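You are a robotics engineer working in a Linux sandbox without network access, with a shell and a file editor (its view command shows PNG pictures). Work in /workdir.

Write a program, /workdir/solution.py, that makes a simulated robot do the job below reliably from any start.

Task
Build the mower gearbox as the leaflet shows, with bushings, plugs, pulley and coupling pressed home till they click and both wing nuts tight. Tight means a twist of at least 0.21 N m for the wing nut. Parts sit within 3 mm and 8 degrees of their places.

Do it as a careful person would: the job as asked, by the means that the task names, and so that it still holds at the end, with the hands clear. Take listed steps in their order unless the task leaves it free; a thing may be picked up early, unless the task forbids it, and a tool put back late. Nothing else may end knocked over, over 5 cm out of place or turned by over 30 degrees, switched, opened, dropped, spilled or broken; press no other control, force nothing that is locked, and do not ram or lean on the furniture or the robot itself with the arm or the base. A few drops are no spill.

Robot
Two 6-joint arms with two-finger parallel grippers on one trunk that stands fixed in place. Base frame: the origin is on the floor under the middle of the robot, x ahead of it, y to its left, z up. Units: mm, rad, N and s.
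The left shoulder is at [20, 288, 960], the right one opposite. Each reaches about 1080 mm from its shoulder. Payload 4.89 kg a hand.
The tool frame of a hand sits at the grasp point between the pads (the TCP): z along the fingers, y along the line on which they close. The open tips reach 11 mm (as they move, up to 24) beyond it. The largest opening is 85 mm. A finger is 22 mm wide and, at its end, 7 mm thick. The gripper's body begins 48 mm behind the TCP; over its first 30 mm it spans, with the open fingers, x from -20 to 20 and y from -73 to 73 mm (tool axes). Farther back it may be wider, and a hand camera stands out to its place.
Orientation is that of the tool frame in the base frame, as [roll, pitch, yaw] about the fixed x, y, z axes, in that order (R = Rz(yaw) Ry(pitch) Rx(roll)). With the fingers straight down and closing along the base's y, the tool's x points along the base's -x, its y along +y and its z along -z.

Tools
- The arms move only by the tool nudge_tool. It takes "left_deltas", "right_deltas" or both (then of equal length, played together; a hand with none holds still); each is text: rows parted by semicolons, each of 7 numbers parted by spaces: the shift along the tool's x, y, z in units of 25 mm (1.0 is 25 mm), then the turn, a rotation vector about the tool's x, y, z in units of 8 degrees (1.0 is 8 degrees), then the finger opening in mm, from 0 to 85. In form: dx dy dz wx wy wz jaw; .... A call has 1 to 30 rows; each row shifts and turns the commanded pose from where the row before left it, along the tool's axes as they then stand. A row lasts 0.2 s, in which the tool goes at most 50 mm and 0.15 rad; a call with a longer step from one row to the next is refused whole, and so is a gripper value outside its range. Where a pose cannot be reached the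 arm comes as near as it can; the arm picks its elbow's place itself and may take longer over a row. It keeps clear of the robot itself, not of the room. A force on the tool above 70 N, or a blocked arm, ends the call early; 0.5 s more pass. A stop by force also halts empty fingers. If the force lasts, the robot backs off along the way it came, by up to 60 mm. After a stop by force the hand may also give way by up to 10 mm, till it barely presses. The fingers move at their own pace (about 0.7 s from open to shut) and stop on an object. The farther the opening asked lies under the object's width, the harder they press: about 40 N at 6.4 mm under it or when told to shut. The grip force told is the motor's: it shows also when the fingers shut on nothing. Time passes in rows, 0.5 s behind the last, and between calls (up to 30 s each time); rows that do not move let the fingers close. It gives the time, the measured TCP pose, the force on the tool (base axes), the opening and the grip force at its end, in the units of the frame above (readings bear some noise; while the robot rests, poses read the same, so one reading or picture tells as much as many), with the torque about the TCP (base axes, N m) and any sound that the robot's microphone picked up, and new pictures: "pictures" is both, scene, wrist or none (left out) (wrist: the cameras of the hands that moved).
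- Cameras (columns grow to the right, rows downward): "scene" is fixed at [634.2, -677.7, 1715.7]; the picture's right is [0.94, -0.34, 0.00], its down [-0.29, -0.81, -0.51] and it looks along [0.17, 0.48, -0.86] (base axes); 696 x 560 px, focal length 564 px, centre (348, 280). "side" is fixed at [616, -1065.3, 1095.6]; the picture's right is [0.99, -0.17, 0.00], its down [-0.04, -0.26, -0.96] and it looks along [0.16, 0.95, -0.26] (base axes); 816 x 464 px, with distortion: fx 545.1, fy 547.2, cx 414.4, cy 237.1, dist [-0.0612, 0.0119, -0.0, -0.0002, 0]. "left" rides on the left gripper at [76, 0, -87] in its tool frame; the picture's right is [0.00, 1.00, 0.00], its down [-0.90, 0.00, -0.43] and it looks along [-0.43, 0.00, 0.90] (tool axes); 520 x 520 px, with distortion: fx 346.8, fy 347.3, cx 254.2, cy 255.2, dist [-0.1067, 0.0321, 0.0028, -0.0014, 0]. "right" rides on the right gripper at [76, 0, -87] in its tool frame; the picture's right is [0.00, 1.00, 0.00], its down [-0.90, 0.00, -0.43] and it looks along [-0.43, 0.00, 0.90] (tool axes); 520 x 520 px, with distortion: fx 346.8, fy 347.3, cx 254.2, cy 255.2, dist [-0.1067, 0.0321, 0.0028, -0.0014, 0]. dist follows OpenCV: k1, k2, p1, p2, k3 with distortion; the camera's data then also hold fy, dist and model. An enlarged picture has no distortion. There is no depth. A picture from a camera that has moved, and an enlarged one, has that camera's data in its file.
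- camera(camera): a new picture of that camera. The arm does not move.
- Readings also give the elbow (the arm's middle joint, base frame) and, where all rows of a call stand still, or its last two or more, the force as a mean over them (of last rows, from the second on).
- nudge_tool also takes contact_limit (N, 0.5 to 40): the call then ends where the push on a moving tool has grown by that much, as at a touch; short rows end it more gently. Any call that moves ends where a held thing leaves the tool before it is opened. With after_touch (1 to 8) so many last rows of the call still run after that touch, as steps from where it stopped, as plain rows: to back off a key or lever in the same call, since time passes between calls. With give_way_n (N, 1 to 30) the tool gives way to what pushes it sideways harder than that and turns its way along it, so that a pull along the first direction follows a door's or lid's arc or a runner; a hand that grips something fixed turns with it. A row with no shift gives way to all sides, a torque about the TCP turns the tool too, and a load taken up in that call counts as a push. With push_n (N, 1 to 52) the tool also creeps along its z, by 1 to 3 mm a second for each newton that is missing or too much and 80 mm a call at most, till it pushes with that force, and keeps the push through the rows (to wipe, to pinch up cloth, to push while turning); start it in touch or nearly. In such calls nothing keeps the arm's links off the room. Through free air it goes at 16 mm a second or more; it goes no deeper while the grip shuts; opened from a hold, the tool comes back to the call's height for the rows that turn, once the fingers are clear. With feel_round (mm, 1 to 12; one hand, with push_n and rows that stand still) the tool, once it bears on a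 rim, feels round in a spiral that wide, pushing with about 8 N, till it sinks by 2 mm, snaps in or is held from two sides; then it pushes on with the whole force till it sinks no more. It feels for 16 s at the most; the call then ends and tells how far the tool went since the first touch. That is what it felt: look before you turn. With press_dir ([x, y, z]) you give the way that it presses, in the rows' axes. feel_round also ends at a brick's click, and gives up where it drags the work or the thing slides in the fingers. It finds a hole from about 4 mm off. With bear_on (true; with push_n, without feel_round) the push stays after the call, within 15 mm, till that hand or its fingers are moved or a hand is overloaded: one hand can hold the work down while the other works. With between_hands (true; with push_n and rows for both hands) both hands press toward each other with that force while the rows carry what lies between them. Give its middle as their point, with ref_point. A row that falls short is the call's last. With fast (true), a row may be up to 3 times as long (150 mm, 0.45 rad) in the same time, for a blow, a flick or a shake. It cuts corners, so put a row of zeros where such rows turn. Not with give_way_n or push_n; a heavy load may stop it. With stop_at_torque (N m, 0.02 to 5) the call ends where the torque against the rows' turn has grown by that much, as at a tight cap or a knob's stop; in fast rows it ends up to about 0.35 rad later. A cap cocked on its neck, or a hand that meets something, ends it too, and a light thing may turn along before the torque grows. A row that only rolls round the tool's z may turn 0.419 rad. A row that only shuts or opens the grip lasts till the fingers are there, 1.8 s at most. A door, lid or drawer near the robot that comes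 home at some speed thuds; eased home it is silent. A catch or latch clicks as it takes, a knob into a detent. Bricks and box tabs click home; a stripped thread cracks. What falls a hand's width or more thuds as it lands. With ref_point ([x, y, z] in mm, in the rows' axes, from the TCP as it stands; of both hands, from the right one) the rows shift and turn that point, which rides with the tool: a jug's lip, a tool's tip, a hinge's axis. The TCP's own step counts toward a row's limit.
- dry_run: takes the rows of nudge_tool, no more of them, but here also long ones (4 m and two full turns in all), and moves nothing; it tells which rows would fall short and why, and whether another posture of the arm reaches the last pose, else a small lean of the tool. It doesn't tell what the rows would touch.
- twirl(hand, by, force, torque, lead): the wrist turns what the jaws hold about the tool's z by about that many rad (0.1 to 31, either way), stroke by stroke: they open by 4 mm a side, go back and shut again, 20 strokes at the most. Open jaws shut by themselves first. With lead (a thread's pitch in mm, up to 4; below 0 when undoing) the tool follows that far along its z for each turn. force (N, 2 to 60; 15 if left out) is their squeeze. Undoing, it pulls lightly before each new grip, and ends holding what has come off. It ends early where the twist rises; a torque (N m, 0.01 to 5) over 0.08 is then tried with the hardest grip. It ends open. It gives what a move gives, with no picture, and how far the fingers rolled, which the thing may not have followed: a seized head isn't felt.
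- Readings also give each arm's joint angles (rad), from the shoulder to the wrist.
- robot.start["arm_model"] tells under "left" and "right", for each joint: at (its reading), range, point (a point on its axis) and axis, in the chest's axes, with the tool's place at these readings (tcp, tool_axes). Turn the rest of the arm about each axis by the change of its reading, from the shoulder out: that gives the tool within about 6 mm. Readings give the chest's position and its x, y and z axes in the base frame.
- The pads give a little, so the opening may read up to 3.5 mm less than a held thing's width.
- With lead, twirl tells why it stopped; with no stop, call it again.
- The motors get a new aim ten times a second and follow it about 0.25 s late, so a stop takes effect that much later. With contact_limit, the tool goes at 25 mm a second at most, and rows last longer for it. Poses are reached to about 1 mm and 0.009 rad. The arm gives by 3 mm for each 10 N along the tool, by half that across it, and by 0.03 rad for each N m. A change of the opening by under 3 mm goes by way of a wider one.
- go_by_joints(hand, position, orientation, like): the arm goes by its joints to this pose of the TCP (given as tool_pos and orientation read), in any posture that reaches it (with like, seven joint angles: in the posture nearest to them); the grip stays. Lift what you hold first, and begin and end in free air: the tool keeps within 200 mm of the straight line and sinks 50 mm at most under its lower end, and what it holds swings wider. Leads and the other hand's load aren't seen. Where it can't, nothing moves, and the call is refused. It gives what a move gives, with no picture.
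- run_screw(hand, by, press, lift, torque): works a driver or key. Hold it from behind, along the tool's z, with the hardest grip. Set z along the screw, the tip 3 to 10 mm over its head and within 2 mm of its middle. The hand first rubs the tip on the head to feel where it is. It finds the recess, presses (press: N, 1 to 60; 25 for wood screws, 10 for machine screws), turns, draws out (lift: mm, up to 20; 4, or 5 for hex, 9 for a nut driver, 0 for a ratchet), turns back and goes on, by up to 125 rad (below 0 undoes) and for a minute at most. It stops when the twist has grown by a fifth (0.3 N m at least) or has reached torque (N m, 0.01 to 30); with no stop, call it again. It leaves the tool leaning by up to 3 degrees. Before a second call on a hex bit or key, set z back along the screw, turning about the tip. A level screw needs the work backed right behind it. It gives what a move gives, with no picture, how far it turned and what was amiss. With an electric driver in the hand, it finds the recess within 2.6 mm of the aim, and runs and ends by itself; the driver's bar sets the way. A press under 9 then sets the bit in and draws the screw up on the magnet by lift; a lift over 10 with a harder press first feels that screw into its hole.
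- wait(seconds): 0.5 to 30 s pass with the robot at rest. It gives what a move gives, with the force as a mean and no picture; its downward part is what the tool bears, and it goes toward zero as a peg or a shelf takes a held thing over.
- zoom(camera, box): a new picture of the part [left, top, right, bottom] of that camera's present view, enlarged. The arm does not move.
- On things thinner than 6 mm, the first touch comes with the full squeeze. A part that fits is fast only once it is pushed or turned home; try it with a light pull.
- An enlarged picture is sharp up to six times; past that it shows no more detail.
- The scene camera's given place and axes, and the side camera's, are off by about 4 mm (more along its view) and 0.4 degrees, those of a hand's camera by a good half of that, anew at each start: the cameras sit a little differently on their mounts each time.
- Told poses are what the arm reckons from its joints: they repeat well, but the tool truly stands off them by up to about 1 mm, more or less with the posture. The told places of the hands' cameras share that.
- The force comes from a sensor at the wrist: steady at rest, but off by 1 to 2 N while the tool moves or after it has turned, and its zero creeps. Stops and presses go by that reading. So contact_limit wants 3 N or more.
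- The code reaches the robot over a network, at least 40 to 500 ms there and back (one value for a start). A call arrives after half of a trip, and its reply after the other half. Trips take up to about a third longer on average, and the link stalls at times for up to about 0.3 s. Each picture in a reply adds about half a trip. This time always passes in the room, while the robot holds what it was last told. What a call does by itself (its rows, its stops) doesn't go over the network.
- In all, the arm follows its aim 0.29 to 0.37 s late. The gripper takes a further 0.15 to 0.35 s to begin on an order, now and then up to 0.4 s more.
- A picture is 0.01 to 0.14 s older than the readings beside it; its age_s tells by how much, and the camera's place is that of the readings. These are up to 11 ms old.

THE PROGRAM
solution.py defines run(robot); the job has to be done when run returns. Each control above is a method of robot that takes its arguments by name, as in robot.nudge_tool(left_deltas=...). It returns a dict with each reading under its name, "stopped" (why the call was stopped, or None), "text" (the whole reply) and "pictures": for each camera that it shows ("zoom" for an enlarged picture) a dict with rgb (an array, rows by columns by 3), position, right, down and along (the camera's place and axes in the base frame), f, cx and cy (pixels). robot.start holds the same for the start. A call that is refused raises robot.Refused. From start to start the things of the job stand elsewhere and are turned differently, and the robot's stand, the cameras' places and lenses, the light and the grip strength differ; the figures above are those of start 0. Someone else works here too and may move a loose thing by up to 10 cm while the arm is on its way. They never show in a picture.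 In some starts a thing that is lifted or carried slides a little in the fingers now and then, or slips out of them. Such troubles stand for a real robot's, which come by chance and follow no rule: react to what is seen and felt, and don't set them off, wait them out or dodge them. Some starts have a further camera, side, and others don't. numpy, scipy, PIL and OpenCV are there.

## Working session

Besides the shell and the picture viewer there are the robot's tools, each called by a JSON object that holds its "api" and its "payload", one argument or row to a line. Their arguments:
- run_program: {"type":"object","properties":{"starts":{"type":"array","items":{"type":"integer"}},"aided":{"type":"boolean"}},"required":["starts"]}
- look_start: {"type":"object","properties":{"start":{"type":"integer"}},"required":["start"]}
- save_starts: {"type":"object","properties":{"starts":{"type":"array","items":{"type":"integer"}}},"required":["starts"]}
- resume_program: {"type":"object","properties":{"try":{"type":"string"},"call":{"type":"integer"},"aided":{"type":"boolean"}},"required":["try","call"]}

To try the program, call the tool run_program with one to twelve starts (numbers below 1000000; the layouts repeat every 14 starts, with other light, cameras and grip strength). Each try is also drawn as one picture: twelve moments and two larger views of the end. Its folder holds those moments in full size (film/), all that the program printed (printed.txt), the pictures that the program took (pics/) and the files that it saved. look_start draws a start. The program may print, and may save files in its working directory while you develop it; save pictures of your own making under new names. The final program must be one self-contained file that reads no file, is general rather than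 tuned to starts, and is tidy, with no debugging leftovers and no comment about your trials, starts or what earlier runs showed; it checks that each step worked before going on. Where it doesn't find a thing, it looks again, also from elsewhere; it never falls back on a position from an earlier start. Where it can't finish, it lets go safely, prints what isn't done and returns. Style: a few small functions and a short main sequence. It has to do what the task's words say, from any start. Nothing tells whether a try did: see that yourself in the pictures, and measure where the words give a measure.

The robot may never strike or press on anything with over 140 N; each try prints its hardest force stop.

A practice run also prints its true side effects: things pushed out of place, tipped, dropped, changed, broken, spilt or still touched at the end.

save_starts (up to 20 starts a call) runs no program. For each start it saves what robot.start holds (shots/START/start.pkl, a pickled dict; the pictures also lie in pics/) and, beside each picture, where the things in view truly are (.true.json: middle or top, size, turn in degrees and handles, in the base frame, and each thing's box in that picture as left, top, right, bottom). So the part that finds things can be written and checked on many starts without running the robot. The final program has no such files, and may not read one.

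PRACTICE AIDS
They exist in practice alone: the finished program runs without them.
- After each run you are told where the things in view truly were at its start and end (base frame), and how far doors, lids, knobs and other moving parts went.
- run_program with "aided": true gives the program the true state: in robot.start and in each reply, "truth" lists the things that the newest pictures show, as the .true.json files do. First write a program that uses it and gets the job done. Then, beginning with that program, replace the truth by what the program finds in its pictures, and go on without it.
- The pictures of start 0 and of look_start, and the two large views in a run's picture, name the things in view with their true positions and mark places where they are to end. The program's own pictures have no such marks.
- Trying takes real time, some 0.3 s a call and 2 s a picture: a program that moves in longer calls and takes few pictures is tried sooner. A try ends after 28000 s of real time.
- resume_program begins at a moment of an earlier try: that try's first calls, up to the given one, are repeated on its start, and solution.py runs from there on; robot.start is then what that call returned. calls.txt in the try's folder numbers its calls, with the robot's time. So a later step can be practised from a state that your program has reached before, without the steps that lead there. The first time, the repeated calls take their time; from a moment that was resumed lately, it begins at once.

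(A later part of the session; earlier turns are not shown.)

```bash
cd /workdir/dev; cat src/30_arm.py src/40_bench.py
```

```text
# ---------------------------------------------------------------- the arms

TOLD_MOUNT = np.array([[0, -0.9029, -0.4298, 76], [1, 0, 0, 0], [0, -0.4298, 0.9029, -87], [0, 0, 0, 1]])
PAD = 11.0


def down(yaw, lean=0.0):
    """The fingers down, closing across the yaw's heading and swung toward it by the lean."""
    return turn(z=yaw) @ turn(y=-lean) @ np.diag([-1.0, 1, -1, 1])


def slant(vector, yaw):
    """The angle from straight up to the vector, toward the yaw's heading."""
    return np.degrees(np.arctan2(vector @ turn(z=yaw)[:3, 0], vector[2]))


def yaw_and_lean(pose):
    yaw = heading(pose[:3, 1]) - 90
    return np.array([yaw, -slant(-pose[:3, 2], yaw)])


def tip_depth(opening):
    """How far the fingertips reach beyond the TCP."""
    return np.interp(opening, (25, 40, 55, 70, 85), (24, 22.5, 20, 16.3, 10.9))


def hand_boxes(inner, outer, margin):
    """The low and high corners, in the tool's frame, of what the hand fills while its opening
    goes from inner to outer. The margin counts once at the fingertips and more farther back."""
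    tip, near, far = tip_depth(inner), inner / 2, outer / 2
    finger = [(-PAD, near, tip - 7, PAD, far + 7, tip, 1), (-PAD, near, tip - 36, PAD, far + 13, tip - 7, 1),
              (-14, near + 4, tip - 50, 14, far + 26, tip - 34, 1.5), (-20, near + 4, -52, 20, far + 41, tip - 50, 2)]
    body = [(-20, -75, -80, 20, 75, -46, 2), (-38, -45, -300, 38, 45, -75, 3),
            (-57, -17, -118, -33, 17, -78, 3), (30, -20, -125, 100, 20, -76, 3)]
    parts = np.array(finger + [(x0, -y1, z0, x1, -y0, z1, k) for x0, y0, z0, x1, y1, z1, k in finger] + body)
    grown = margin * parts[:, 6:]
    return np.stack([parts[:, :3] - grown * (1, 0, 0) - grown * (0, 1, 0) * (parts[:, 1:2] < 0),
                     parts[:, 3:6] + grown * (1, 0, 0) + grown * (0, 1, 0) * (parts[:, 4:5] > 0)], 1)


def corners(boxes):
    return np.stack([boxes[..., pick, range(3)] for pick in itertools.product((0, 1), repeat=3)], -2)


def headroom(pose, boxes, tops):
    """How far boxes at this pose could sink before they meet the table or one of the points."""
    outline = carried(pose, corners(boxes).reshape(-1, 3))
    low, high = outline.min(0), outline.max(0)
    near = carried(inv(pose), tops[((tops[:, :2] > low[:2]) & (tops[:, :2] < high[:2])).all(1)])
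    crossings = (boxes[:, :, None] - near) / (pose[2, :3] + 1e-9)
    enter, leave = crossings.min(1).max(2), crossings.max(1).min(2)
    return enter[enter < leave].min(initial=low[2] - TABLE)


def camera_pose(picture):
    pose = shift(*picture["position"])
    pose[:3, :3] = np.array([picture["right"], picture["down"], picture["along"]]).T
    return pose


class Arm:
    """One arm with its gripper and its camera. Every move sets out from the measured pose."""

    def __init__(self, robot, side, sounds):
        self.robot, self.side, self.sounds = robot, side, sounds
        self.sign = 1 if side == "right" else -1
        self.shoulder = np.array([60.0, -420 * self.sign, 960])
        self.home = shift(450, -450 * self.sign, 1050) @ down(0)
        self.lens = robot.start["pictures"][side]
        self.mount, self.offset, self.white = np.eye(4), np.zeros(3), None
        self.gaps = [(camera_pose(self.lens) @ inv(TOLD_MOUNT))[:3, 3] - robot.start[f"{side}_tool_pos"]]
        self.jaw, self.held = 85.0, None
        self.note(robot.start)

    def note(self, reply):
        self.reading = np.array(reply[f"{self.side}_tool_pos"])
        self.pose = shift(*(self.reading + np.median(self.gaps[-9:], axis=0) + self.offset))
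        self.pose[:3, :3] = Rotation.from_euler("xyz", reply[f"{self.side}_orientation"]).as_matrix()
        self.width, self.torque = reply[f"{self.side}_grip_width"], np.array(reply[f"{self.side}_torque"])
        self.force = np.array(reply[f"{self.side}_contact_force"])
        self.listen(reply)

    def listen(self, reply):
        for line in reply["text"].splitlines():
            if line.startswith("heard"):
                self.sounds.update(re.findall(r"\w+", line))

    def posture(self, pose):
        """For this pose: the mm of reach to spare, the arm's heading and the roll of its wrist."""
        wrist = pose[:3, 3] - 242 * pose[:3, 2] - self.shoulder
        way = heading(wrist) - self.sign * np.degrees(np.arcsin(133.3 / max(norm(wrist[:2]), 134)))
        across = turn(z=way)[:3, 1]
        link = unit(np.cross(across, pose[:3, 2]))
        roll = np.degrees(np.arctan2(pose[:3, 1] @ link, pose[:3, 0] @ link))
        return 817 - norm(wrist + 99.9 * link - self.sign * 133.3 * across), way, roll

    def reaches(self, pose, rise=0.0):
        """Whether the arm gets to the pose, and from there straight up by the rise."""
        spare, _, roll = self.posture(pose)
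        return abs(roll) < 168 and min(spare, self.posture(shift(z=rise) @ pose)[0]) > 7

    def bearing(self, pose):
        """The pose's place, yaw and lean, with the yaw counted the way round that the wrist goes."""
        (yaw, lean), (_, way, roll) = yaw_and_lean(pose), self.posture(pose)
        return np.r_[pose[:3, 3], way + roll + wrapped(yaw - way - roll), lean]

    def send(self, rows, **options):
        """Runs the rows. Returns whether they ran to their end."""
        for k in range(0, len(rows), 30):
            text = "; ".join(" ".join(f"{value:.5f}" for value in row) for row in rows[k:k + 30])
            reply = self.robot.nudge_tool(**{f"{self.side}_deltas": text}, **options)
            self.note(reply)
            log(self, reply)  # dev
            if self.held and self.width < 3:
                raise Lost(f"the {self.held.kind} has left the fingers")
            if reply["stopped"]:
                return False
        return True

    def rows(self, poses, stride):
        """The rows that lead from each pose to the next; a pose given twice makes a pause."""
        rows = []
        for start, end in zip(poses, poses[1:]):
            move, spin = end[:3, 3] - start[:3, 3], start[:3, :3].T @ turn_between(start, end)
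            count = int(max(norm(move) / stride, norm(spin) / 8)) + 1
            for k in range(count):
                axes = (start @ turn(*spin * k / count))[:3, :3]
                rows.append([*axes.T @ move / count / 25, *spin / count / 8, self.jaw])
        return rows

    def go(self, pose, stride=25.0, **options):
        """Goes straight to the pose and settles there."""
        return self.send(self.rows([self.pose, pose, pose], stride), **options)

    def rise(self, by):
        return self.go(shift(z=by) @ self.pose, 12.0)

    def sink(self, by, limit, stride=4.0):
        """Goes down, but no farther than to a touch of this force."""
        return self.go(shift(z=-by) @ self.pose, stride, contact_limit=limit)

    def grip(self, jaw):
        self.jaw = jaw
        self.send([[0] * 6 + [jaw]])

    def let_go(self, jaw):
        self.held = None
        self.grip(jaw)

    def way_to(self, goal):
        """Closely spaced poses from here to the goal, drawn in where they would be out of reach."""
        marks = np.linspace(self.bearing(self.pose), self.bearing(goal), 13)
        for mark in marks[1:-1]:
            while self.posture(shift(*mark[:3] + 40 * UP) @ down(*mark[3:]))[0] < 7 and mark[0] > 300:
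                mark[:2] -= 5 * unit(mark[:2] - self.shoulder[:2])
        steps = np.diff(marks, axis=0)
        run = np.r_[0, np.cumsum(np.maximum(norm(steps[:, :2], axis=1) / 24, norm(steps[:, 3:], axis=1) / 7.5) + 1e-6)]
        at = np.linspace(0, run[-1], int(run[-1]) + 2)
        return [shift(*mark[:3]) @ down(*mark[3:]) for mark in np.array([np.interp(at, run, c) for c in marks.T]).T]

    def travel(self, goal, tops, jaw=None):
        """Goes up, over everything on the way, and down to the goal. The jaw is set once it is up."""
        widths = (self.width, self.width if jaw is None else jaw)
        boxes = hand_boxes(min(widths), max(widths), 5)
        if self.held:
            load = self.held.points()
            boxes = np.vstack([boxes, [[load.min(0) - (8, 8, 0), load.max(0) + (8, 8, 0)]]])
        way = self.way_to(goal)
        heights = maximum_filter1d([pose[2, 3] + max(0, 15 - headroom(pose, boxes, tops)) for pose in way], 3)
        heights = [max(heights - 20 * np.abs(np.arange(len(way)) - k)) for k in range(len(way))]
        way = [shift(z=z - pose[2, 3]) @ pose for pose, z in zip(way, heights)]
        rows = self.rows([self.pose, way[0], way[0]], 15.0)
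        self.jaw = self.jaw if jaw is None else jaw
        arrived = self.send(rows + self.rows(way + way[-1:], 33.0) + self.rows([way[-1], goal, goal], 20.0))
        if not arrived or norm((self.pose - goal)[:3, 3]) > 8:
            raise Hindered(f"the {self.side} arm was stopped on its way")

    def box_round(self, points):
        """The square of the camera's picture that holds these points."""
        lens, seen = self.lens, carried(inv(self.pose @ TOLD_MOUNT @ self.mount), points)
        rays = np.clip(seen[:, :2] / np.maximum(seen[:, 2:], 1), -0.8, 0.8)
        pixels = rays * (1 + lens["dist"][0] * (rays ** 2).sum(1, keepdims=True)) * lens["f"] + (lens["cx"], lens["cy"])
        size = min(lens["rgb"].shape[:2])
        half = np.clip(np.ptp(pixels, axis=0).max() / 2, size / 12 + 1, size / 2 - 20)
        middle = np.clip((pixels.min(0) + pixels.max(0)) / 2, half, size - half)
        return [int(value) for value in np.r_[middle - half, middle + half]]

    def look(self, points):
        """A picture of these points, with the fingers blotted out."""
        reply = self.robot.zoom(camera=self.side, box=self.box_round(points))
        self.listen(reply)
        picture = reply["pictures"]["zoom"]
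        told = camera_pose(picture)
        self.gaps.append((told @ inv(TOLD_MOUNT))[:3, 3] - self.reading)
        told = shift(*self.offset) @ told
        self.pose = told @ inv(TOLD_MOUNT)
        view = View(picture, told @ self.mount, self.white)
        self.white = view.white
        fingers = hand_boxes(self.width, self.width, 0.5)[:8]
        fingers[:, 0, 0] = 0
        for finger in corners(fingers):
            view.blot(carried(self.pose, finger))
        keep_view(self, view, reply)  # dev
        return view

# ---------------------------------------------------------------- the bench

COUNTS = {"gear": 2, "output": 1, "pulley": 1, "coupling": 1, "bushing": 4, "pinion": 1, "spacer": 2, "plug": 2, "nut": 2}
CELLS = [np.array([x, y, TABLE]) for row, y in enumerate((-570, -360, -150, 60, 270))
         for x in (690, 860, 1030)[::1 - 2 * (row % 2)]]
BIG_THINGS = {  # where to look first, the pose to try there, and how far the thing may be turned from it
    "base": ((870, -200), turn(z=-90), 25), "rack": ((930, -330), turn(z=-90), 45),
    "leaflet": ((1050, -50), np.eye(4), 25), "gasket": ((900, 200), shift(z=14), 90), "cover": ((800, 220), np.eye(4), 90),
}
SEEN = 0.38


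class Bench:
    """The arms and all that is known to stand on the table."""

    def __init__(self, robot):
        self.sounds = Counter()
        self.arms = [Arm(robot, side, self.sounds) for side in ("right", "left")]
        self.busy = None
        self.fixed, self.loose, self.ghosts = [], [], []
        self.base = self.cover = None
        self.last_seen = {}

    @property
    def things(self):
        return self.fixed + self.loose

    def tops(self, but=None):
        """The highest point over each bit of the table that something covers."""
        points = np.vstack([[0, 0, 0]] + [thing.points() for thing in self.things if thing is not but])
        points = points[np.argsort(-points[:, 2])]
        return points[np.unique(np.round(points[:, :2] / 2) @ (1, 4096), return_index=True)[1]]

    def travel(self, arm, goal, jaw=None, but=None):
        """Takes the arm to the goal, once the other one is out of the way."""
        for other in self.arms:
            if other is not arm and self.busy is not arm:
                other.travel(other.home, self.tops())
        self.busy = arm
        arm.travel(goal, self.tops(but), jaw)

    def replace(self, old, new):
        for group in (self.fixed, self.loose):
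            group[:] = [new if thing is old else thing for thing in group if new or thing is not old]


def square(centre, reach):
    return centre + grid(reach, reach).reshape(-1, 3)


def viewpoint(bench, point, distance, yaw=0.0, lean=0.0, arms=None):
    """An arm and a pose, near this yaw and lean, from which its camera has the point in the middle."""
    arms = arms or sorted(bench.arms, key=lambda arm: norm(point - arm.shoulder) - 60 * (arm is bench.busy))
    tops, boxes = bench.tops(), hand_boxes(85, 85, 5)
    changes = sorted(itertools.product((0, -25, 25, -50, 50), range(0, 41, 8), range(len(arms)), (0, 30, 60)), key=sum_of_sizes)
    for more_yaw, more_lean, k, farther in changes:
        axes = down(yaw + more_yaw, lean + more_lean)
        pose = shift(*point - (axes @ TOLD_MOUNT @ shift(z=distance + farther))[:3, 3]) @ axes
        if arms[k].reaches(pose) and headroom(pose, boxes, tops) > 12:
            return arms[k], pose
    return None, None


def sum_of_sizes(change):
    return np.abs(change) @ (1, 1, 20, 0.2)


def look_at(bench, point, distance, reach, yaw=0.0, lean=0.0, arms=None):
    """A view of the square round the point, or None where no camera gets there."""
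    arm, pose = viewpoint(bench, point, distance, yaw, lean, arms)
    if arm is None:
        return None
    bench.travel(arm, pose, 85)
    return arm.look(point + square(0, reach) @ (arm.pose @ TOLD_MOUNT)[:3, :3].T)


def find_big(bench, kind, near=None):
    """Finds one of the large things in a wide view, from elsewhere if need be."""
    place, stance, swing = BIG_THINGS[kind]
    place = np.r_[place if near is None else near[:2], TABLE]
    stances = [stance, np.eye(4)] if kind == "gasket" and near is not None else [stance]
    for move, yaw in (((0, 0, 0), 0), ((-80, 0, 0), 25), ((0, 150, 0), -25), ((0, -150, 0), 25), ((80, 0, 0), -25)):
        view = look_at(bench, place + move, 520, 300, yaw, 8)
        guesses = [guess for stance in stances if view
                   for guess in candidates(view, Thing(kind, shift(*place + move) @ stance), 220, 6, swing, least=0.15)[:3]]
        found = [locate(view, locate(view, guess, 9, 3), 4) for guess in guesses]
        best = max(found, key=lambda thing: thing.score, default=None)
        say("big", best)  # dev
        if best and best.score > SEEN:
            return best
    raise Trouble(f"the {kind} was not found")


def calibrate(bench, arm, things):
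    """Looks at the things from all sides to learn how the arm's camera sits; the base comes first.
    Returns the things as measured, with the base standing where it was known to."""
    outlooks = [(205, yaw, 0) for yaw in (-135, -45, 45, 135)] + [(260, 0, 28), (420, 0, 0)]
    shots = []
    for k, thing in reversed(list(enumerate(things))):
        for distance, yaw, lean in outlooks if k == len(things) - 1 else outlooks[1:3]:
            view = look_at(bench, thing.middle * (1, 1, 0) + (0, 0, TABLE + 35), distance, 80, yaw, lean, [arm])
            shots += [(view, k)] if view else []
    arm.mount, measured = adjust_mount(shots, things)
    offset = (things[0].pose - measured[0].pose)[:3, 3] * (UP if len(things) == 1 else 1)
    arm.offset += offset
    arm.pose = shift(*offset) @ arm.pose
    say("mount", arm.side, arm.mount[:3, 3], turn_between(np.eye(4), arm.mount), offset, len(shots))  # dev
    return [thing.moved(offset) for thing in measured]


def missing(bench, kind):
    return sum(thing.kind == kind for thing in bench.things) < COUNTS.get(kind, 2)


def take_stock(bench, found):
    """Adds the best of what was found to the loose things, but none twice and none too many."""
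    for thing in sorted(found, key=lambda thing: -thing.score - 0.2 * (thing.kind == "gear")):
        taken = thing.neighbours([other for other in bench.loose + bench.ghosts], 0)
        twice = any(norm((other.middle - thing.middle)[:2]) < 0.8 * max(other.span, thing.span, 10) for other in taken)
        if thing.score > SEEN and not twice and missing(bench, thing.kind):
            bench.loose.append(thing)


def sweep(bench, cells, wanted, yaw):
    """Looks over the cells for the wanted things, each given in a stance at the origin."""
    found = []
    for cell in cells:
        view = look_at(bench, cell, 420, 143, yaw)
        for thing in wanted if view else ():
            found += detect(view, Thing(thing.kind, shift(*cell) @ thing.pose), 135, 2.2,
                            COUNTS.get(thing.kind, 2) + 1, bench.things)
    return found


def survey(bench):
    """Finds everything on the table and sets both cameras true."""
    right, left = bench.arms
    bench.fixed = [find_big(bench, kind) for kind in ("base", "rack", "leaflet")]
    base, rack = bench.fixed[:2]
    bench.loose = [Thing("pin", rack.pose @ hole @ shift(z=6)) for hole in RACK_HOLES[2:]]
    bench.fixed[0] = bench.base = calibrate(bench, right, [base])[0]
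    upright = [Thing(kind, np.eye(4)) for kind in COUNTS]
    found = sweep(bench, CELLS[:9], upright, 0)
    gasket, cover = find_big(bench, "gasket"), find_big(bench, "cover")
    bench.fixed.append(Thing("stand", shift(z=-14) @ gasket.pose))
    bench.loose += [gasket, cover]
    bench.replace(cover, calibrate(bench, left, [bench.base, cover])[1])
    take_stock(bench, found + sweep(bench, CELLS[9:], upright, 0))


def search(bench, kind):
    """Looks for a thing in every stance: first round where it was last seen, then all over, then from other sides."""
    near = bench.last_seen.get(kind)
    if kind in BIG_THINGS:
        bench.loose.append(find_big(bench, kind, near))
        return
    wanted = [Thing(kind, stance) for stance in SHAPES[kind].stances]
    close = [] if near is None else [(near * (1, 1, 0) + TABLE * UP, yaw) for yaw in (0, 70, -70)]
    cells = CELLS if near is None else sorted(CELLS, key=lambda cell: norm(cell - near))
    for cell, yaw in close + [(cell, yaw) for yaw in (-20, 60) for cell in cells]:
        take_stock(bench, sweep(bench, [cell], wanted, yaw))
        if any(thing.kind == kind for thing in bench.loose):
            return
    raise Trouble(f"no {kind} was found")
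```

```bash
cd /workdir/dev; cat src/50_plan.py src/60_work.py src/90_dev.py
```

```text
# ---------------------------------------------------------------- planning

# Heights in mm. band: the stretch of its axis that the pads may cover. mouth: where, over the base's
# underside, its foot meets what guides it. low, high: how far over its seat it is let go at best and at worst.
Handling = namedtuple("Handling", "band mouth low high press")
HANDLING = {
    "bushing": Handling((11, 21), 34, 9, 14, 10), "pin": Handling((48, 66), 37, -1, 6, 0),
    "pinion": Handling((60, 83), 37, -1, 6, 0), "output": Handling((62, 83), 37, -1, 6, 0),
    "gear": Handling((11.5, 21), 82, 0, 5, 0), "spacer": Handling((2, 11), 82, 1, 20, 0),
    "gasket": Handling((-3, 1.5), 91, 1, 18, 0), "cover": Handling((36, 48), 91, -1, 2.5, 0),
    "nut": Handling((2, 9), 91, 4.5, 10, 0), "plug": Handling((7.5, 14.6), 89.5, 1.5, 4, 12),
    "pulley": Handling((20, 27), 99, 3, 13, 9), "coupling": Handling((13, 22), 99, 8, 17, 24),
}
GASKET_GRIPS = [(turn(z=half) @ at, cost) for half in (0, 180) for at, cost in
                [(shift(x, 36.35), 0) for x in (-36, 36)]
                + [(shift(1.5 * PITCH) @ turn(z=-a) @ shift(y=36.35), 25) for a in (30, 60, 90, 120, 150)]]
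LEANS = np.arange(-55, 56, 5)
Target = namedtuple("Target", "point tilt facings low high")
Plan = namedtuple("Plan", "arm grip width spare goal drop")


def pinch_points(thing):
    """Where the fingertips' edge may cross the thing, with the hand's yaw there and what that costs."""
    low, high = HANDLING[thing.kind].band
    if thing.kind == "gasket":
        places = [(thing.pose @ at @ shift(z=max(low, TABLE + 0.2 - thing.pose[2, 3])), cost) for at, cost in GASKET_GRIPS]
        return [(at[:3, 3], heading(at[:3, 0]) + half, cost) for at, cost in places for half in (0, 180)]
    if 10 < tilt(thing.pose) < 170:
        return [(carried(thing.pose, UP * (low + share * (high - low))), heading(thing.pose[:3, 2]) + half, 40 * share)
                for share in (0, 0.3, 0.6) for half in (0, 180)]
    flat_sided = thing.shape.symmetry == 180
    yaws = heading(thing.pose[:3, 0]) + np.array([0, 180]) if flat_sided else np.arange(0, 360, 15)
    return [(thing.middle + UP * (low - thing.shape.height / 2), yaw, 0) for yaw in yaws]


def pinch(thing, point, yaw, lean):
    """The pose of the fingertips' middle for this grip. Leaning, they take the thing near their lower corner."""
    sine = abs(np.sin(np.radians(lean)))
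    if 10 < tilt(thing.pose) < 170:
        aside = max(0, PAD - (point[2] - thing.points()[:, 2].min() - 1.5) / max(sine, 0.01))
    else:
        aside = min(7, 14 * sine)
        point = point + UP * (PAD - aside) * sine
    return shift(*point) @ down(yaw, lean) @ shift(-np.sign(lean) * min(aside, PAD - 2))


def girth(thing, tips):
    """From where to where, along the closing line, the thing lies between pads with these tips."""
    x, y, z = carried(inv(tips), thing.points()).T
    between = y[(np.abs(x) < PAD) & (z < 0) & (z > -37) & (np.abs(y) < (8 if thing.kind == "gasket" else 45))]
    return (between.min(), between.max()) if len(between) else (0, 0)


def either_way(thing):
    """The thing, and turned end for end if that makes no difference to it."""
    flipped = Thing(thing.kind, thing.pose @ shift(z=thing.shape.height) @ turn(x=180))
    return [thing, flipped] if thing.shape.two_way and tilt(thing.pose) > 10 else [thing]


def lean_cost(lean):
    return abs(lean) * (1.0 if lean > 0 else 1.5)


def grip_options(bench, thing, target):
    """The arms, grips and margins with which the thing could be brought to the target's tilt, cheapest first."""
    options = []
    for part in either_way(thing):
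        for (point, yaw, cost), lean, side in itertools.product(pinch_points(part), LEANS, {-target.tilt, target.tilt}):
            end_lean = lean + wrapped(slant(part.pose[:3, 2], yaw) - side)
            if abs(end_lean) > (1 if thing.kind == "nut" and target.high > 1 else 60):
                continue
            for arm, margin in itertools.product(bench.arms, (4.0, 1.5)):
                effort = abs(wrapped(yaw - yaw_and_lean(arm.pose)[0])) / 30 + 6 * (arm is not bench.busy) + 14 * (margin < 3)
                options.append((cost + effort + (lean_cost(lean) + lean_cost(end_lean)) / 2,
                                arm, margin, part, point, yaw, lean, end_lean))
    return [option[1:] for option in sorted(options, key=lambda option: option[0])]


def end_poses(part, grip, end_lean, target):
    """The hand's poses in which the part so gripped is at the target, the least turned first."""
    held = Thing(part.kind, down(0, end_lean) @ inv(grip) @ part.pose)
    foot = np.r_[held.middle[:2], held.points()[:, 2].min()]
    facing = heading(held.pose[:3, 2 if target.tilt else 0])
    yaws = np.arange(0, 360, 15) if target.facings is None else np.array(target.facings) - facing
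    return [shift(*target.point) @ turn(z=yaw) @ shift(*-foot) @ down(0, end_lean)
            for yaw in sorted(yaws, key=lambda yaw: abs(wrapped(yaw - yaw_and_lean(grip)[0])) + abs(wrapped(yaw)) / 2)]


def plan_move(bench, thing, target):
    """The best way to take the thing to the target, or None."""
    tops, drops = bench.tops(thing), {}
    rise = min(max(target.point[2] + 90 - TABLE, 90), 840 - target.point[2] + 25)

    def drop_at(arm, pose, width, spare, margin):
        key = (arm.side, margin, round(width), *np.round(pose[:3].ravel(), 1))
        if key not in drops:
            boxes = hand_boxes(width, width + 2 * spare, margin)
            drops[key] = max(target.low, 0.8 - headroom(pose, boxes, tops)) if arm.reaches(pose, rise) else np.inf
        return drops[key]

    for arm, margin, part, point, yaw, lean, end_lean in grip_options(bench, thing, target):
        tips = pinch(part, point, yaw, lean)
        if not arm.reaches(tips @ shift(z=-24), 60):
            continue
        low, high = girth(part, tips)
        width, spare = high - low, margin + 2.5
        grip = tips @ shift(y=(low + high) / 2, z=-tip_depth(width))
        if not 4 < width < 70 or headroom(grip, hand_boxes(width, width + 2 * spare, margin), tops) < 0.1:
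            continue
        for goal in end_poses(part, grip, end_lean, target):
            drop = drop_at(arm, goal, width, 4, margin)
            if drop <= max(target.low, target.high - 1.5):
                return part, Plan(arm, grip, width, spare, goal, drop)
    return None


def free_spots(bench, thing):
    """Places on the table before the base with room for the thing and the hand, the handiest first."""
    base, tops = bench.base.middle, bench.tops(thing)
    spots = (np.r_[base[:2], TABLE] + (-65, -50, 0) + grid((80, 340), 20)).reshape(-1, 3)
    room = cKDTree(tops[:, :2]).query(spots[:, :2])[0] - thing.shape.size
    cost = norm((spots - base)[:, :2] + (130, 0), axis=1) + 0.5 * norm(spots - thing.middle, axis=1) - 6 * np.minimum(room, 50)
    chosen = []
    for spot in spots[room > 8][np.argsort(cost[room > 8])]:
        if all(norm(spot - other) > 70 for other in chosen):
            chosen.append(spot)
    return chosen[:4]


def way_stations(bench, thing):
    """Where to set the thing down if it cannot go to its seat at once: upright, or else lying handily."""
    spots = free_spots(bench, thing)
    drop = 0.5 if thing.shape.height > 30 else 5.5
    lying = [tilt(pose) for pose in thing.shape.stances if 45 < tilt(pose) < 135][:1]
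    return [Target(spot, slope, (180, 150, 210) if slope else None, -1, drop)
            for slope in [0] + lying + [tilt(thing.pose)] for spot in spots]

# ---------------------------------------------------------------- handling

def twists(thing, pivot, moves, spins):
    """Slack for fit(): these moves, and these spins about the pivot."""
    swung = [np.r_[np.cross(np.radians(spin), thing.middle - pivot), spin] for spin in spins]
    return np.array([np.r_[move, 0, 0, 0] for move in moves] + swung).T


def round_about(thing, margin):
    return (thing.points()[:, None] + margin * np.vstack([np.eye(3), -np.eye(3)])).reshape(-1, 3)


def look_closely(bench, arm, thing):
    """The loose thing as it shows from over it, or None if it is no longer there."""
    view = arm.look(round_about(thing, 16))
    swing = thing.period / 2 if thing.period <= 90 else np.degrees(6 / max(thing.span, 15))
    slack = STANDING if thing.period < 360 else np.c_[np.diag([5, 5, 0.3, 1, 1, 10]), np.r_[0, 0, 0, 10 * thing.pose[:3, 2]]]
    found = locate(view, thing, 12, swing, slack, thing.neighbours(bench.things))
    say("close", found, found.middle - thing.middle, show=(view, found))  # dev
    return found if found.score > SEEN - 0.05 else None


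def approach(bench, thing, plan):
    """Takes the open hand over the thing and looks. Returns the thing as it is seen now."""
    arm, opening = plan.arm, plan.width + 2 * plan.spare
    clear = headroom(plan.grip, hand_boxes(0, opening, 5), bench.tops())
    bench.travel(arm, shift(z=max(40, 16 - clear)) @ plan.grip, opening)
    found = look_closely(bench, arm, thing)
    return found


def pick(bench, thing, plan):
    """Goes down from over the thing and grips it. Returns whether it is held."""
    arm = plan.arm
    arm.go(shift(z=arm.pose[2, 3] - plan.grip[2, 3]) @ plan.grip)
    if arm.go(plan.grip, 5.0, contact_limit=10) or arm.pose[2, 3] < plan.grip[2, 3] + 1.5:
        arm.grip(0)
    say("picked", arm.width, plan.width, (arm.pose - plan.grip)[:3, 3])  # dev
    if arm.jaw == 0 and arm.width > 3 and (abs(arm.width - plan.width) < 5 or tilt(thing.pose) > 10):
        arm.held = Thing(thing.kind, shift(y=-(inv(arm.pose) @ plan.grip)[1, 3]) @ inv(arm.pose) @ thing.pose)
        return True
    arm.grip(max(plan.width, arm.width) + 2 * plan.spare)
    arm.rise(50)
    return False


def in_hand(arm):
    return Thing(arm.held.kind, arm.pose @ arm.held.pose)


def best_guess(view, guesses, moves, doubt=0.0, others=()):
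    """Of all these things at all these moves, the one that matches best, less the doubt about each."""
    scores = np.array([scan(view, guess, moves, 0.8, others) for guess in guesses]) - doubt
    k, m = np.unravel_index(scores.argmax(), scores.shape)
    return guesses[k].moved(moves[m])


def see_held(arm, view, others=(), height_known=False):
    """Measures how the part lies in the fingers. It may have slid along the pads or turned on them."""
    part, across = in_hand(arm), arm.pose[:3, 1]
    pivot, axis, ahead = carried(arm.pose, UP * 18), part.pose[:3, 2], np.cross(across, UP)
    toothed = 0 < part.shape.symmetry <= 90
    rolls = np.arange(-0.5, 0.5, 1 / 30 if part.kind == "gear" else 1 / 6) * part.shape.symmetry if toothed else [0]

    def settle(guess, rise, swing):
        slack = twists(guess, pivot, (1.2 * ahead, 0.7 * across, rise * UP), (swing * across, 0.7 * ahead, 5 * axis))
        return fit(view, guess, slack, 1.5, others)

    moves = grid(1.6, 0.8, (ahead, across)).reshape(-1, 3)
    rolled = best_guess(view, [part.moved(spin=roll * axis) for roll in rolls], moves, 0.02 * norm(moves, axis=1), others)
    steady = settle(rolled, 0.3, 1.5)
    angles, moves = np.arange(-16, 17, 2), grid((8, 0 if height_known else 16), 0.8, (ahead, UP)).reshape(-1, 3)
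    swung = [Thing(part.kind, shift(*pivot) @ turn(*angle * across) @ shift(*-pivot) @ rolled.pose) for angle in angles]
    doubt = 0.008 * np.abs(angles)[:, None] + 0.015 * np.abs(moves @ ahead) + 0.004 * np.abs(moves[:, 2])
    slid = settle(best_guess(view, swung, moves, doubt, others), 0.3 if height_known else 3, 2)
    found = slid if slid.score > steady.score + 0.04 else steady
    say("held", "steady %.2f" % steady.score, steady.middle - part.middle, "tilt %.1f" % tilt(steady.pose),  # dev
        "slid %.2f" % slid.score, slid.middle - part.middle, "tilt %.1f" % tilt(slid.pose), show=(view, found))  # dev
    if found.score > 0.25:
        arm.held = Thing(part.kind, inv(arm.pose) @ found.pose)


def stood_at(part, foot, yaw=None, period=360):
    """The part's pose upright on this foot, turned to the yaw (give or take periods) if one is given."""
    lean = np.cross(part.pose[:3, 2], UP)
    pose = turn(*unit(lean) * tilt(part.pose)) @ shift(*-part.pose[:3, 3]) @ part.pose
    spin = 0 if yaw is None else wrapped(yaw - heading(pose[:3, 0]), period)
    return shift(*foot) @ turn(z=spin) @ pose


def set_down(bench, plan, target):
    """Puts the held part on the table."""
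    arm = plan.arm
    bench.travel(arm, shift(z=14) @ plan.goal)
    see_held(arm, arm.look(round_about(in_hand(arm), 10)))
    part = in_hand(arm)
    if target.tilt == 0:
        arm.go(stood_at(part, part.pose[:3, 3]) @ inv(arm.held.pose))
    arm.sink(in_hand(arm).points()[:, 2].min() - TABLE - plan.drop, 5, 2.0)
    part = in_hand(arm)
    bench.loose.append(part.moved(UP * (TABLE - part.points()[:, 2].min())))
    arm.let_go(arm.width + 8)


def fetch(bench, kind, seat):
    """Gets a part of this kind into a hand that can put it on the seat. Returns the plan for that."""
    looked = None
    for _ in range(24):
        if not any(thing.kind == kind for thing in bench.loose):
            search(bench, kind)
        thing = looked or min((thing for thing in bench.loose if thing.kind == kind), key=lambda t: norm(t.middle - seat.point))
        targets = itertools.chain([seat], way_stations(bench, thing))
        target, (part, plan) = next(((t, move) for t in targets if (move := plan_move(bench, thing, t))), (None, (None, None)))
        if plan is None:
            raise Trouble(f"no hand can take the {kind}")
        say("plan", thing, plan.arm.side, yaw_and_lean(plan.grip), yaw_and_lean(plan.goal), "w %.1f spare %.1f drop %.1f" % plan[2:4] + (plan.drop,) if 0 else (plan.width, plan.spare, plan.drop), "seat" if target is seat else target.point)  # dev
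        bench.last_seen[kind] = thing.middle
        away = inv(plan.arm.pose) @ shift(z=plan.arm.pose[2, 3] - plan.grip[2, 3]) @ plan.grip
        if not looked or norm(away[:3, 3]) > 13 or norm(turn_between(np.eye(4), away)) > 14:
            looked = approach(bench, thing, plan)
            bench.replace(thing, looked)
            continue
        looked = None
        if pick(bench, part, plan):
            bench.replace(thing, None)
            if target is seat:
                return plan
            set_down(bench, plan, target)
    raise Trouble(f"the {kind} could not be picked up")


# ---------------------------------------------------------------- assembly

Step = namedtuple("Step", "kind place height")
STEPS = [*(Step("bushing", hole, 16) for hole in HOLES),
         Step("pinion", HOLES[0], 16), Step("pin", HOLES[1], 16), Step("pin", HOLES[2], 16),
         Step("gear", HOLES[1], 37), Step("spacer", HOLES[2], 37), Step("gear", HOLES[2], 48),
         Step("spacer", HOLES[1], 58), Step("output", HOLES[3], 16),
         Step("gasket", np.eye(4), 40), Step("cover", np.eye(4), 41.5), *(Step("nut", stud, 75.5) for stud in STUDS),
         Step("plug", HOLES[1], 83.5), Step("plug", HOLES[2], 83.5), Step("pulley", HOLES[0], 79.3), Step("coupling", HOLES[3], 79.3)]


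def frame_of(bench, step):
    """The thing whose holes or studs set the step's seat."""
    return bench.cover if bench.cover and step.kind != "nut" else bench.base


def seat_in(frame, step):
    seat = frame.pose @ step.place
    seat[2, 3] = TABLE + step.height
    return seat


def wanted_yaw(bench, step, seat):
    """The yaw that the part must have, and its period; a wheel's teeth must fall between its mate's."""
    if step.kind in ("gasket", "cover"):
        return heading(seat[:3, 0]), 180
    if step.kind in ("gear", "output"):
        mate = [thing for thing in bench.fixed if thing.kind in ("pinion", "gear")][-1]
        way = heading(seat[:3, 3] - mate.middle)
        return way + 180 - 18 * (heading(mate.pose[:3, 0]) - way) / 30, 18
    return None, 360


def align(bench, arm, step, height_known=False):
    """Looks at the held part and its seat together and brings it right over that. Returns the seat."""
    frame = frame_of(bench, step)
    mouth = TABLE + HANDLING[step.kind].mouth
    for _ in range(3):
        seat = seat_in(frame, step)
        view = arm.look(np.vstack([round_about(in_hand(arm), 8), square(np.r_[seat[:2, 3], min(mouth, 815)], 28)]))
        see_held(arm, view, in_hand(arm).neighbours(bench.fixed, 0), height_known)
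        part = in_hand(arm)
        others = [part] + [thing for thing in frame.neighbours(bench.fixed, 0) if thing.kind not in ("leaflet", "rack", "stand")]
        seen = fit(view, frame, np.diag([0.6, 0.6, 0.02, 0.001, 0.001, 0.1]), 1.5, others)
        seat = seat_in(seen, step)
        goal = stood_at(part, np.r_[seat[:2, 3], mouth + 3], *wanted_yaw(bench, step, seat))
        say("align", "frame %.2f" % seen.score, seen.middle - frame.middle, "move", (goal - part.pose)[:3, 3], turn_between(part.pose, goal), show=(view, seen))  # dev
        arm.go(goal @ inv(arm.held.pose), 8.0)
        height_known = True
        if norm((goal - part.pose)[:2, 3]) < 0.8 and norm(turn_between(part.pose, goal)) < 2:
            break
    return seat


def insert(bench, plan, step):
    """Lowers the held part into its seat, feeling for the way where it sticks."""
    arm, how = plan.arm, HANDLING[step.kind]
    mouth = how.mouth - step.height
    bench.travel(arm, shift(z=mouth + 6) @ plan.goal)
    seat = align(bench, arm, step)

    def over():
        return in_hand(arm).pose[2, 3] - seat[2, 3]

    for attempt in range(10):
        arm.sink(over() - plan.drop, 6)
        say("sunk", "%.1f" % over(), arm.force)  # dev
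        if over() < how.high:
            return seat
        if step.kind in ("gear", "output") and over() < 14:
            arm.rise(2.5)
            part = in_hand(arm)
            arm.go(part.moved(spin=UP * 3.5 * (attempt + 1) * (-1) ** attempt).pose @ inv(arm.held.pose))
        elif attempt % 2:
            arm.send([[0] * 6 + [arm.jaw]] * 3, push_n=7, feel_round=3, press_dir=list(-arm.pose[2, :3]))
        else:
            at_mouth = abs(over() - mouth) < 4
            if at_mouth:
                arm.held = Thing(step.kind, inv(arm.pose) @ shift(z=mouth - over()) @ in_hand(arm).pose)
            arm.rise(mouth + 3 - over())
            seat = align(bench, arm, step, at_mouth)
    raise Trouble(f"the {step.kind} does not go in")


def over_top(bench, arm, top, width=0.0):
    """A pose in which the fingertips, so far apart, rest on this point and have room."""
    yaw, tops = yaw_and_lean(arm.pose)[0], bench.tops()
    tops = tops[norm(tops[:, :2] - top[:2], axis=1) > 26]
    for lean, more in itertools.product((0, 8, 16, 24), (0, 30, -30, 60, -60, 90, -90, 135, -135, 180)):
        pose = shift(*top) @ down(yaw + more, lean) @ shift(-PAD * (lean > 0), 0, -tip_depth(width))
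        if arm.reaches(pose, 40) and headroom(pose, hand_boxes(width, width, 2), tops) > 2:
            return pose
    raise Trouble("the fingers cannot get there to press")


def press(bench, arm, thing, force):
    """Presses the thing home with the shut fingertips."""
    pose = over_top(bench, arm, carried(thing.pose, UP * thing.shape.height))
    bench.travel(arm, shift(z=26) @ pose, 0)
    arm.go(shift(z=-2 - force / 1.75) @ pose, 2.0, contact_limit=force)
    say("pressed", (arm.pose - pose)[:3, 3], arm.force, dict(bench.sounds))  # dev
    arm.rise(45)


def inspect(bench, arm, thing):
    """The thing as it shows on its seat, or None."""
    top = carried(thing.pose, UP * thing.shape.height)
    arm.rise(max(0, top[2] + 42 - arm.pose[2, 3]))
    view = arm.look(np.vstack([thing.points() + (0, 0, z) for z in (-4, 14)] + [square(top, 20)]))
    others = thing.neighbours(bench.fixed, 0)
    period = thing.period if thing.period < 180 or thing.kind == "nut" else 0
    turns = [thing.moved(spin=UP * yaw) for yaw in np.arange(-period / 2, period / 2 + 0.1, 3)]
    moves = np.arange(-1.5, 16, 0.75)[:, None] * UP
    scores = np.array([scan(view, guess, moves, 1.0, others) for guess in turns]) - 0.004 * moves[:, 2]
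    k, m = np.unravel_index(scores.argmax(), scores.shape)
    found = fit(view, turns[k].moved(moves[m]), np.diag([0.1, 0.1, 2, 0.2, 0.2, 3]), 1.5, others)
    say("inspect", found, found.middle - thing.middle, show=(view, found))  # dev
    return found if found.score > 0.3 else None


def tighten(bench, arm, nut):
    """Runs the wing nut down its stud by half turns until it is tight."""
    foot, wings = nut.pose[:3, 3].copy(), heading(nut.pose[:3, 0])
    for _ in range(24):
        poses = [shift(*foot + UP * (2.5 + tip_depth(14))) @ down(wings + half) for half in (0, 180)]
        pose = max((pose for pose in poses if arm.reaches(pose)), key=lambda pose: arm.posture(pose)[2])
        arm.rise(max(0, pose[2, 3] + 21 - arm.pose[2, 3]))
        angle = arm.bearing(arm.pose)[3] - arm.bearing(pose)[3]
        count = int(abs(angle) / 23) + 1
        arm.send([[0, 0, 0, 0, 0, angle / count / 8, arm.jaw]] * count)
        arm.go(shift(z=21) @ pose)
        arm.go(pose, 12.0)
        arm.grip(0)
        if abs(arm.width - 14) > 3:
            raise Trouble("the wing nut was not gripped")
        start, slack = arm.bearing(arm.pose)[3], arm.torque[2]
        stopped = not arm.send([[0, 0, 0, 0, 0, 15 / 8, 0]] * 12, stop_at_torque=0.1, push_n=2)
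        for _ in range(16 * stopped):
            if arm.torque[2] - slack > 0.42:
                break
            arm.send([[0, 0, 0, 0, 0, 4 / 8, 0]])
        twist, wings = arm.torque[2] - slack, yaw_and_lean(arm.pose)[0]
        foot[2] = max(foot[2] - (start - arm.bearing(arm.pose)[3]) / 360, TABLE + 75.5)
        say("stroke", "%.0f" % (start - arm.bearing(arm.pose)[3]), "twist %.2f" % twist, (arm.pose - pose)[:3, 3], arm.force, stopped)  # dev
        arm.grip(24)
        if twist > 0.4:
            return
    raise Trouble("the wing nut does not get tight")


def install(bench, step):
    """Fetches the step's part, seats it, makes it fast and checks it."""
    how, seat = HANDLING[step.kind], seat_in(frame_of(bench, step), step)
    facings = heading(seat[:3, 0]) + np.array([0, 180]) if step.kind in ("gasket", "cover") else None
    plan = fetch(bench, step.kind, Target(seat[:3, 3], 0, facings, how.low, how.high))
    arm = plan.arm
    seat = insert(bench, plan, step)
    part = Thing(step.kind, stood_at(in_hand(arm), seat[:3, 3]))
    level = in_hand(arm).pose[2, 3]
    arm.let_go(arm.width + 8)
    bench.fixed.append(part)
    if step.kind == "nut":
        tighten(bench, arm, part.moved(UP * (level - seat[2, 3])))
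    if how.press:
        press(bench, arm, part, how.press)
    seen = inspect(bench, arm, part)
    if seen is None or seen.pose[2, 3] > seat[2, 3] + 2:
        raise Trouble(f"the {step.kind} is not on its seat")
    bench.replace(part, seen.moved(UP * (seat[2, 3] - seen.pose[2, 3])))
    if step.kind == "cover":
        bench.cover = Thing("cover", stood_at(seen, np.r_[seen.pose[:2, 3], seat[2, 3]], heading(seat[:3, 0]), 360))


def run(robot):
    bench = Bench(robot)
    dev_start(bench)  # dev
    survey(bench)
    dev_survey(bench)  # dev
    for step in STEPS:
        for attempt in range(5):
            try:
                say("STEP", step.kind)  # dev
                install(bench, step)
                break
            except Lost as trouble:
                say("LOST", trouble)  # dev
                arm = bench.busy
                bench.last_seen[step.kind] = in_hand(arm).middle
                arm.held = None
    bench.busy.travel(bench.busy.home, bench.tops())


# ---------------------------------------------------------------- dev
import pickle, time
DEV = dict(n=0, clock=0, truth=[], bench=None, k=0)
np.set_printoptions(precision=2, suppress=True, linewidth=200)


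def log(arm, reply):
    DEV["clock"] = reply["clock"]
    if reply["stopped"] and "changed by as much" not in reply["stopped"] and "torque grew" not in reply["stopped"]:
        print("   stop:", reply["stopped"][:150], arm.pose[:3, 3], "w", arm.width)
    for line in reply["text"].splitlines():
        if line.startswith("heard"): print("   ", line)


def keep_view(arm, view, reply):
    DEV["n"] += 1; view.n = DEV["n"]; DEV["truth"] = reply.get("truth") or []
    rec = dict(T=view.pose, tool=arm.pose, side=arm.side, width=arm.width, white=view.white, f=view.f, lens=view.lens, truth=DEV["truth"],
               png=cv2.imencode(".png", view.rgb)[1], held=arm.held and (arm.held.kind, arm.held.pose),
               fixed=[(t.kind, t.pose) for t in DEV["bench"].fixed], loose=[(t.kind, t.pose) for t in DEV["bench"].loose])
    pickle.dump(rec, open("v%03d.pkl" % view.n, "wb"))


def brief(x):
    if isinstance(x, Thing): return "%s(%.1f %.1f %.1f y%.0f t%.0f s%.2f)" % (x.kind, *x.pose[:3, 3], heading(x.pose[:3, 0]), tilt(x.pose), x.score)
    if isinstance(x, float): return "%.1f" % x
    if isinstance(x, np.ndarray): return "[" + " ".join("%.1f" % v for v in x.ravel()) + "]"
    if isinstance(x, tuple): return "(" + " ".join(map(brief, x)) + ")"
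    return str(x)


def say(*words, show=None):
    print("%4.0f" % DEV["clock"], *map(brief, words), "v%d" % show[0].n if show else "")
    if show:
        with open("shown.pkl", "ab") as f: pickle.dump((words[0], show[0].n, show[1].kind, show[1].pose, show[1].score), f)


def dev_start(bench):
    DEV["bench"] = bench


def dev_survey(bench):
    say("survey", *[t for t in bench.things], "cpu %.0f" % time.process_time())
```

```bash
cd /workdir/dev; ls /workdir/runs | tail -20; cat brief.sh; cat t7.py
```

```text
zoom replies have NO tool readings. ALWAYS smoke-test on 1 start before a 12-batch (each batch costs 13k+ tokens)
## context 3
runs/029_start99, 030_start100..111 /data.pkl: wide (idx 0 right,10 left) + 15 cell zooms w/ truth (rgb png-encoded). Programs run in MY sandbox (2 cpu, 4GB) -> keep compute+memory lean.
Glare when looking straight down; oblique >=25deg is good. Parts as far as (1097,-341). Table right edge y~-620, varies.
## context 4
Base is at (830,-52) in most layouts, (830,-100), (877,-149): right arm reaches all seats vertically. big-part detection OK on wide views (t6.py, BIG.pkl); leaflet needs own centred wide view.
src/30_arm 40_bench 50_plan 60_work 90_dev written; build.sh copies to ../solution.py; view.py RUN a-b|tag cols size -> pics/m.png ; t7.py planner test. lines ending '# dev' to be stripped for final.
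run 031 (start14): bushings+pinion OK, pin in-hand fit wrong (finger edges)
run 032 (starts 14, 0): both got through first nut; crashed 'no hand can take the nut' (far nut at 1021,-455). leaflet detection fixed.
028_start109
028_start110
028_start111
028_start112
029_start99
030_start100
030_start101
030_start102
030_start103
030_start104
030_start105
030_start106
030_start107
030_start108
030_start109
030_start110
030_start111
031_start14
032_start0
032_start14
#!/bin/sh
# brief.sh RUN: only the unusual lines
grep -v "close \|align \|held \|picked\|heard: snap$" /workdir/runs/$1*/printed.txt | cut -c1-${2:-170}
# offline planner test on the recorded layouts
from data import *
import sol,time,sys
BIG=pickle.load(open('BIG.pkl','rb')); st=pickle.load(open('../shots/0/start.pkl','rb'))
class R: start=st
for s in map(int,sys.argv[1:]):
    D=load(s); B=BIG[s]; b=Bench(R); b.busy=b.arms[0]
    lf=max((B['leaflet'],B['leafletL']),key=lambda p:-abs(p[0,3]-1045))
    b.base=Thing('base',B['base']); b.fixed=[b.base,Thing('rack',B['rack']),Thing('leaflet',lf),Thing('stand',shift(z=-14)@B['gasket'])]
    b.loose=[t for t in D['things'] if t.kind not in('cover','gasket')]+[Thing('cover',B['cover']),Thing('gasket',B['gasket'])]
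    out=[]; t0=time.process_time()
    for step in STEPS:
        how=HANDLING[step.kind]; seat=seat_in(b.base,step)
        c=[t for t in b.loose if t.kind==step.kind]
        if not c: c=[Thing(step.kind,shift(700,-300,740))]; b.loose+=c
        th=min(c,key=lambda t:norm(t.middle-seat[:3,3]))
        fac=heading(seat[:3,0])+np.array([0,180]) if step.kind in('gasket','cover') else None
        T=Target(seat[:3,3],0,fac,how.low,how.high); txt=step.kind[:4]
        for hop in range(3):
            for tg in [T]+way_stations(b,th):
                m=plan_move(b,th,tg)
                if m: break
            if not m: txt+=' FAIL%s'%th.middle.round(); break
            p=m[1]; g,e=yaw_and_lean(p.grip),yaw_and_lean(p.goal); b.busy=p.arm; p.arm.pose=p.goal
            txt+=' %s%.0f/%.0f>%.0f%s%s'%(p.arm.side[0],*g,e[0],'!' if p.spare<5 else '','' if p.drop==tg.low else ' d%.0f'%p.drop)
            if tg is T: break
            n=Thing(th.kind,p.goal@inv(p.grip)@th.pose); b.replace(th,n); th=n; txt+=' VIA'
        b.replace(th,None); b.fixed.append(Thing(step.kind,seat)); out.append(txt)
    print(s,'%.0fs'%(time.process_time()-t0),' | '.join(out))
```

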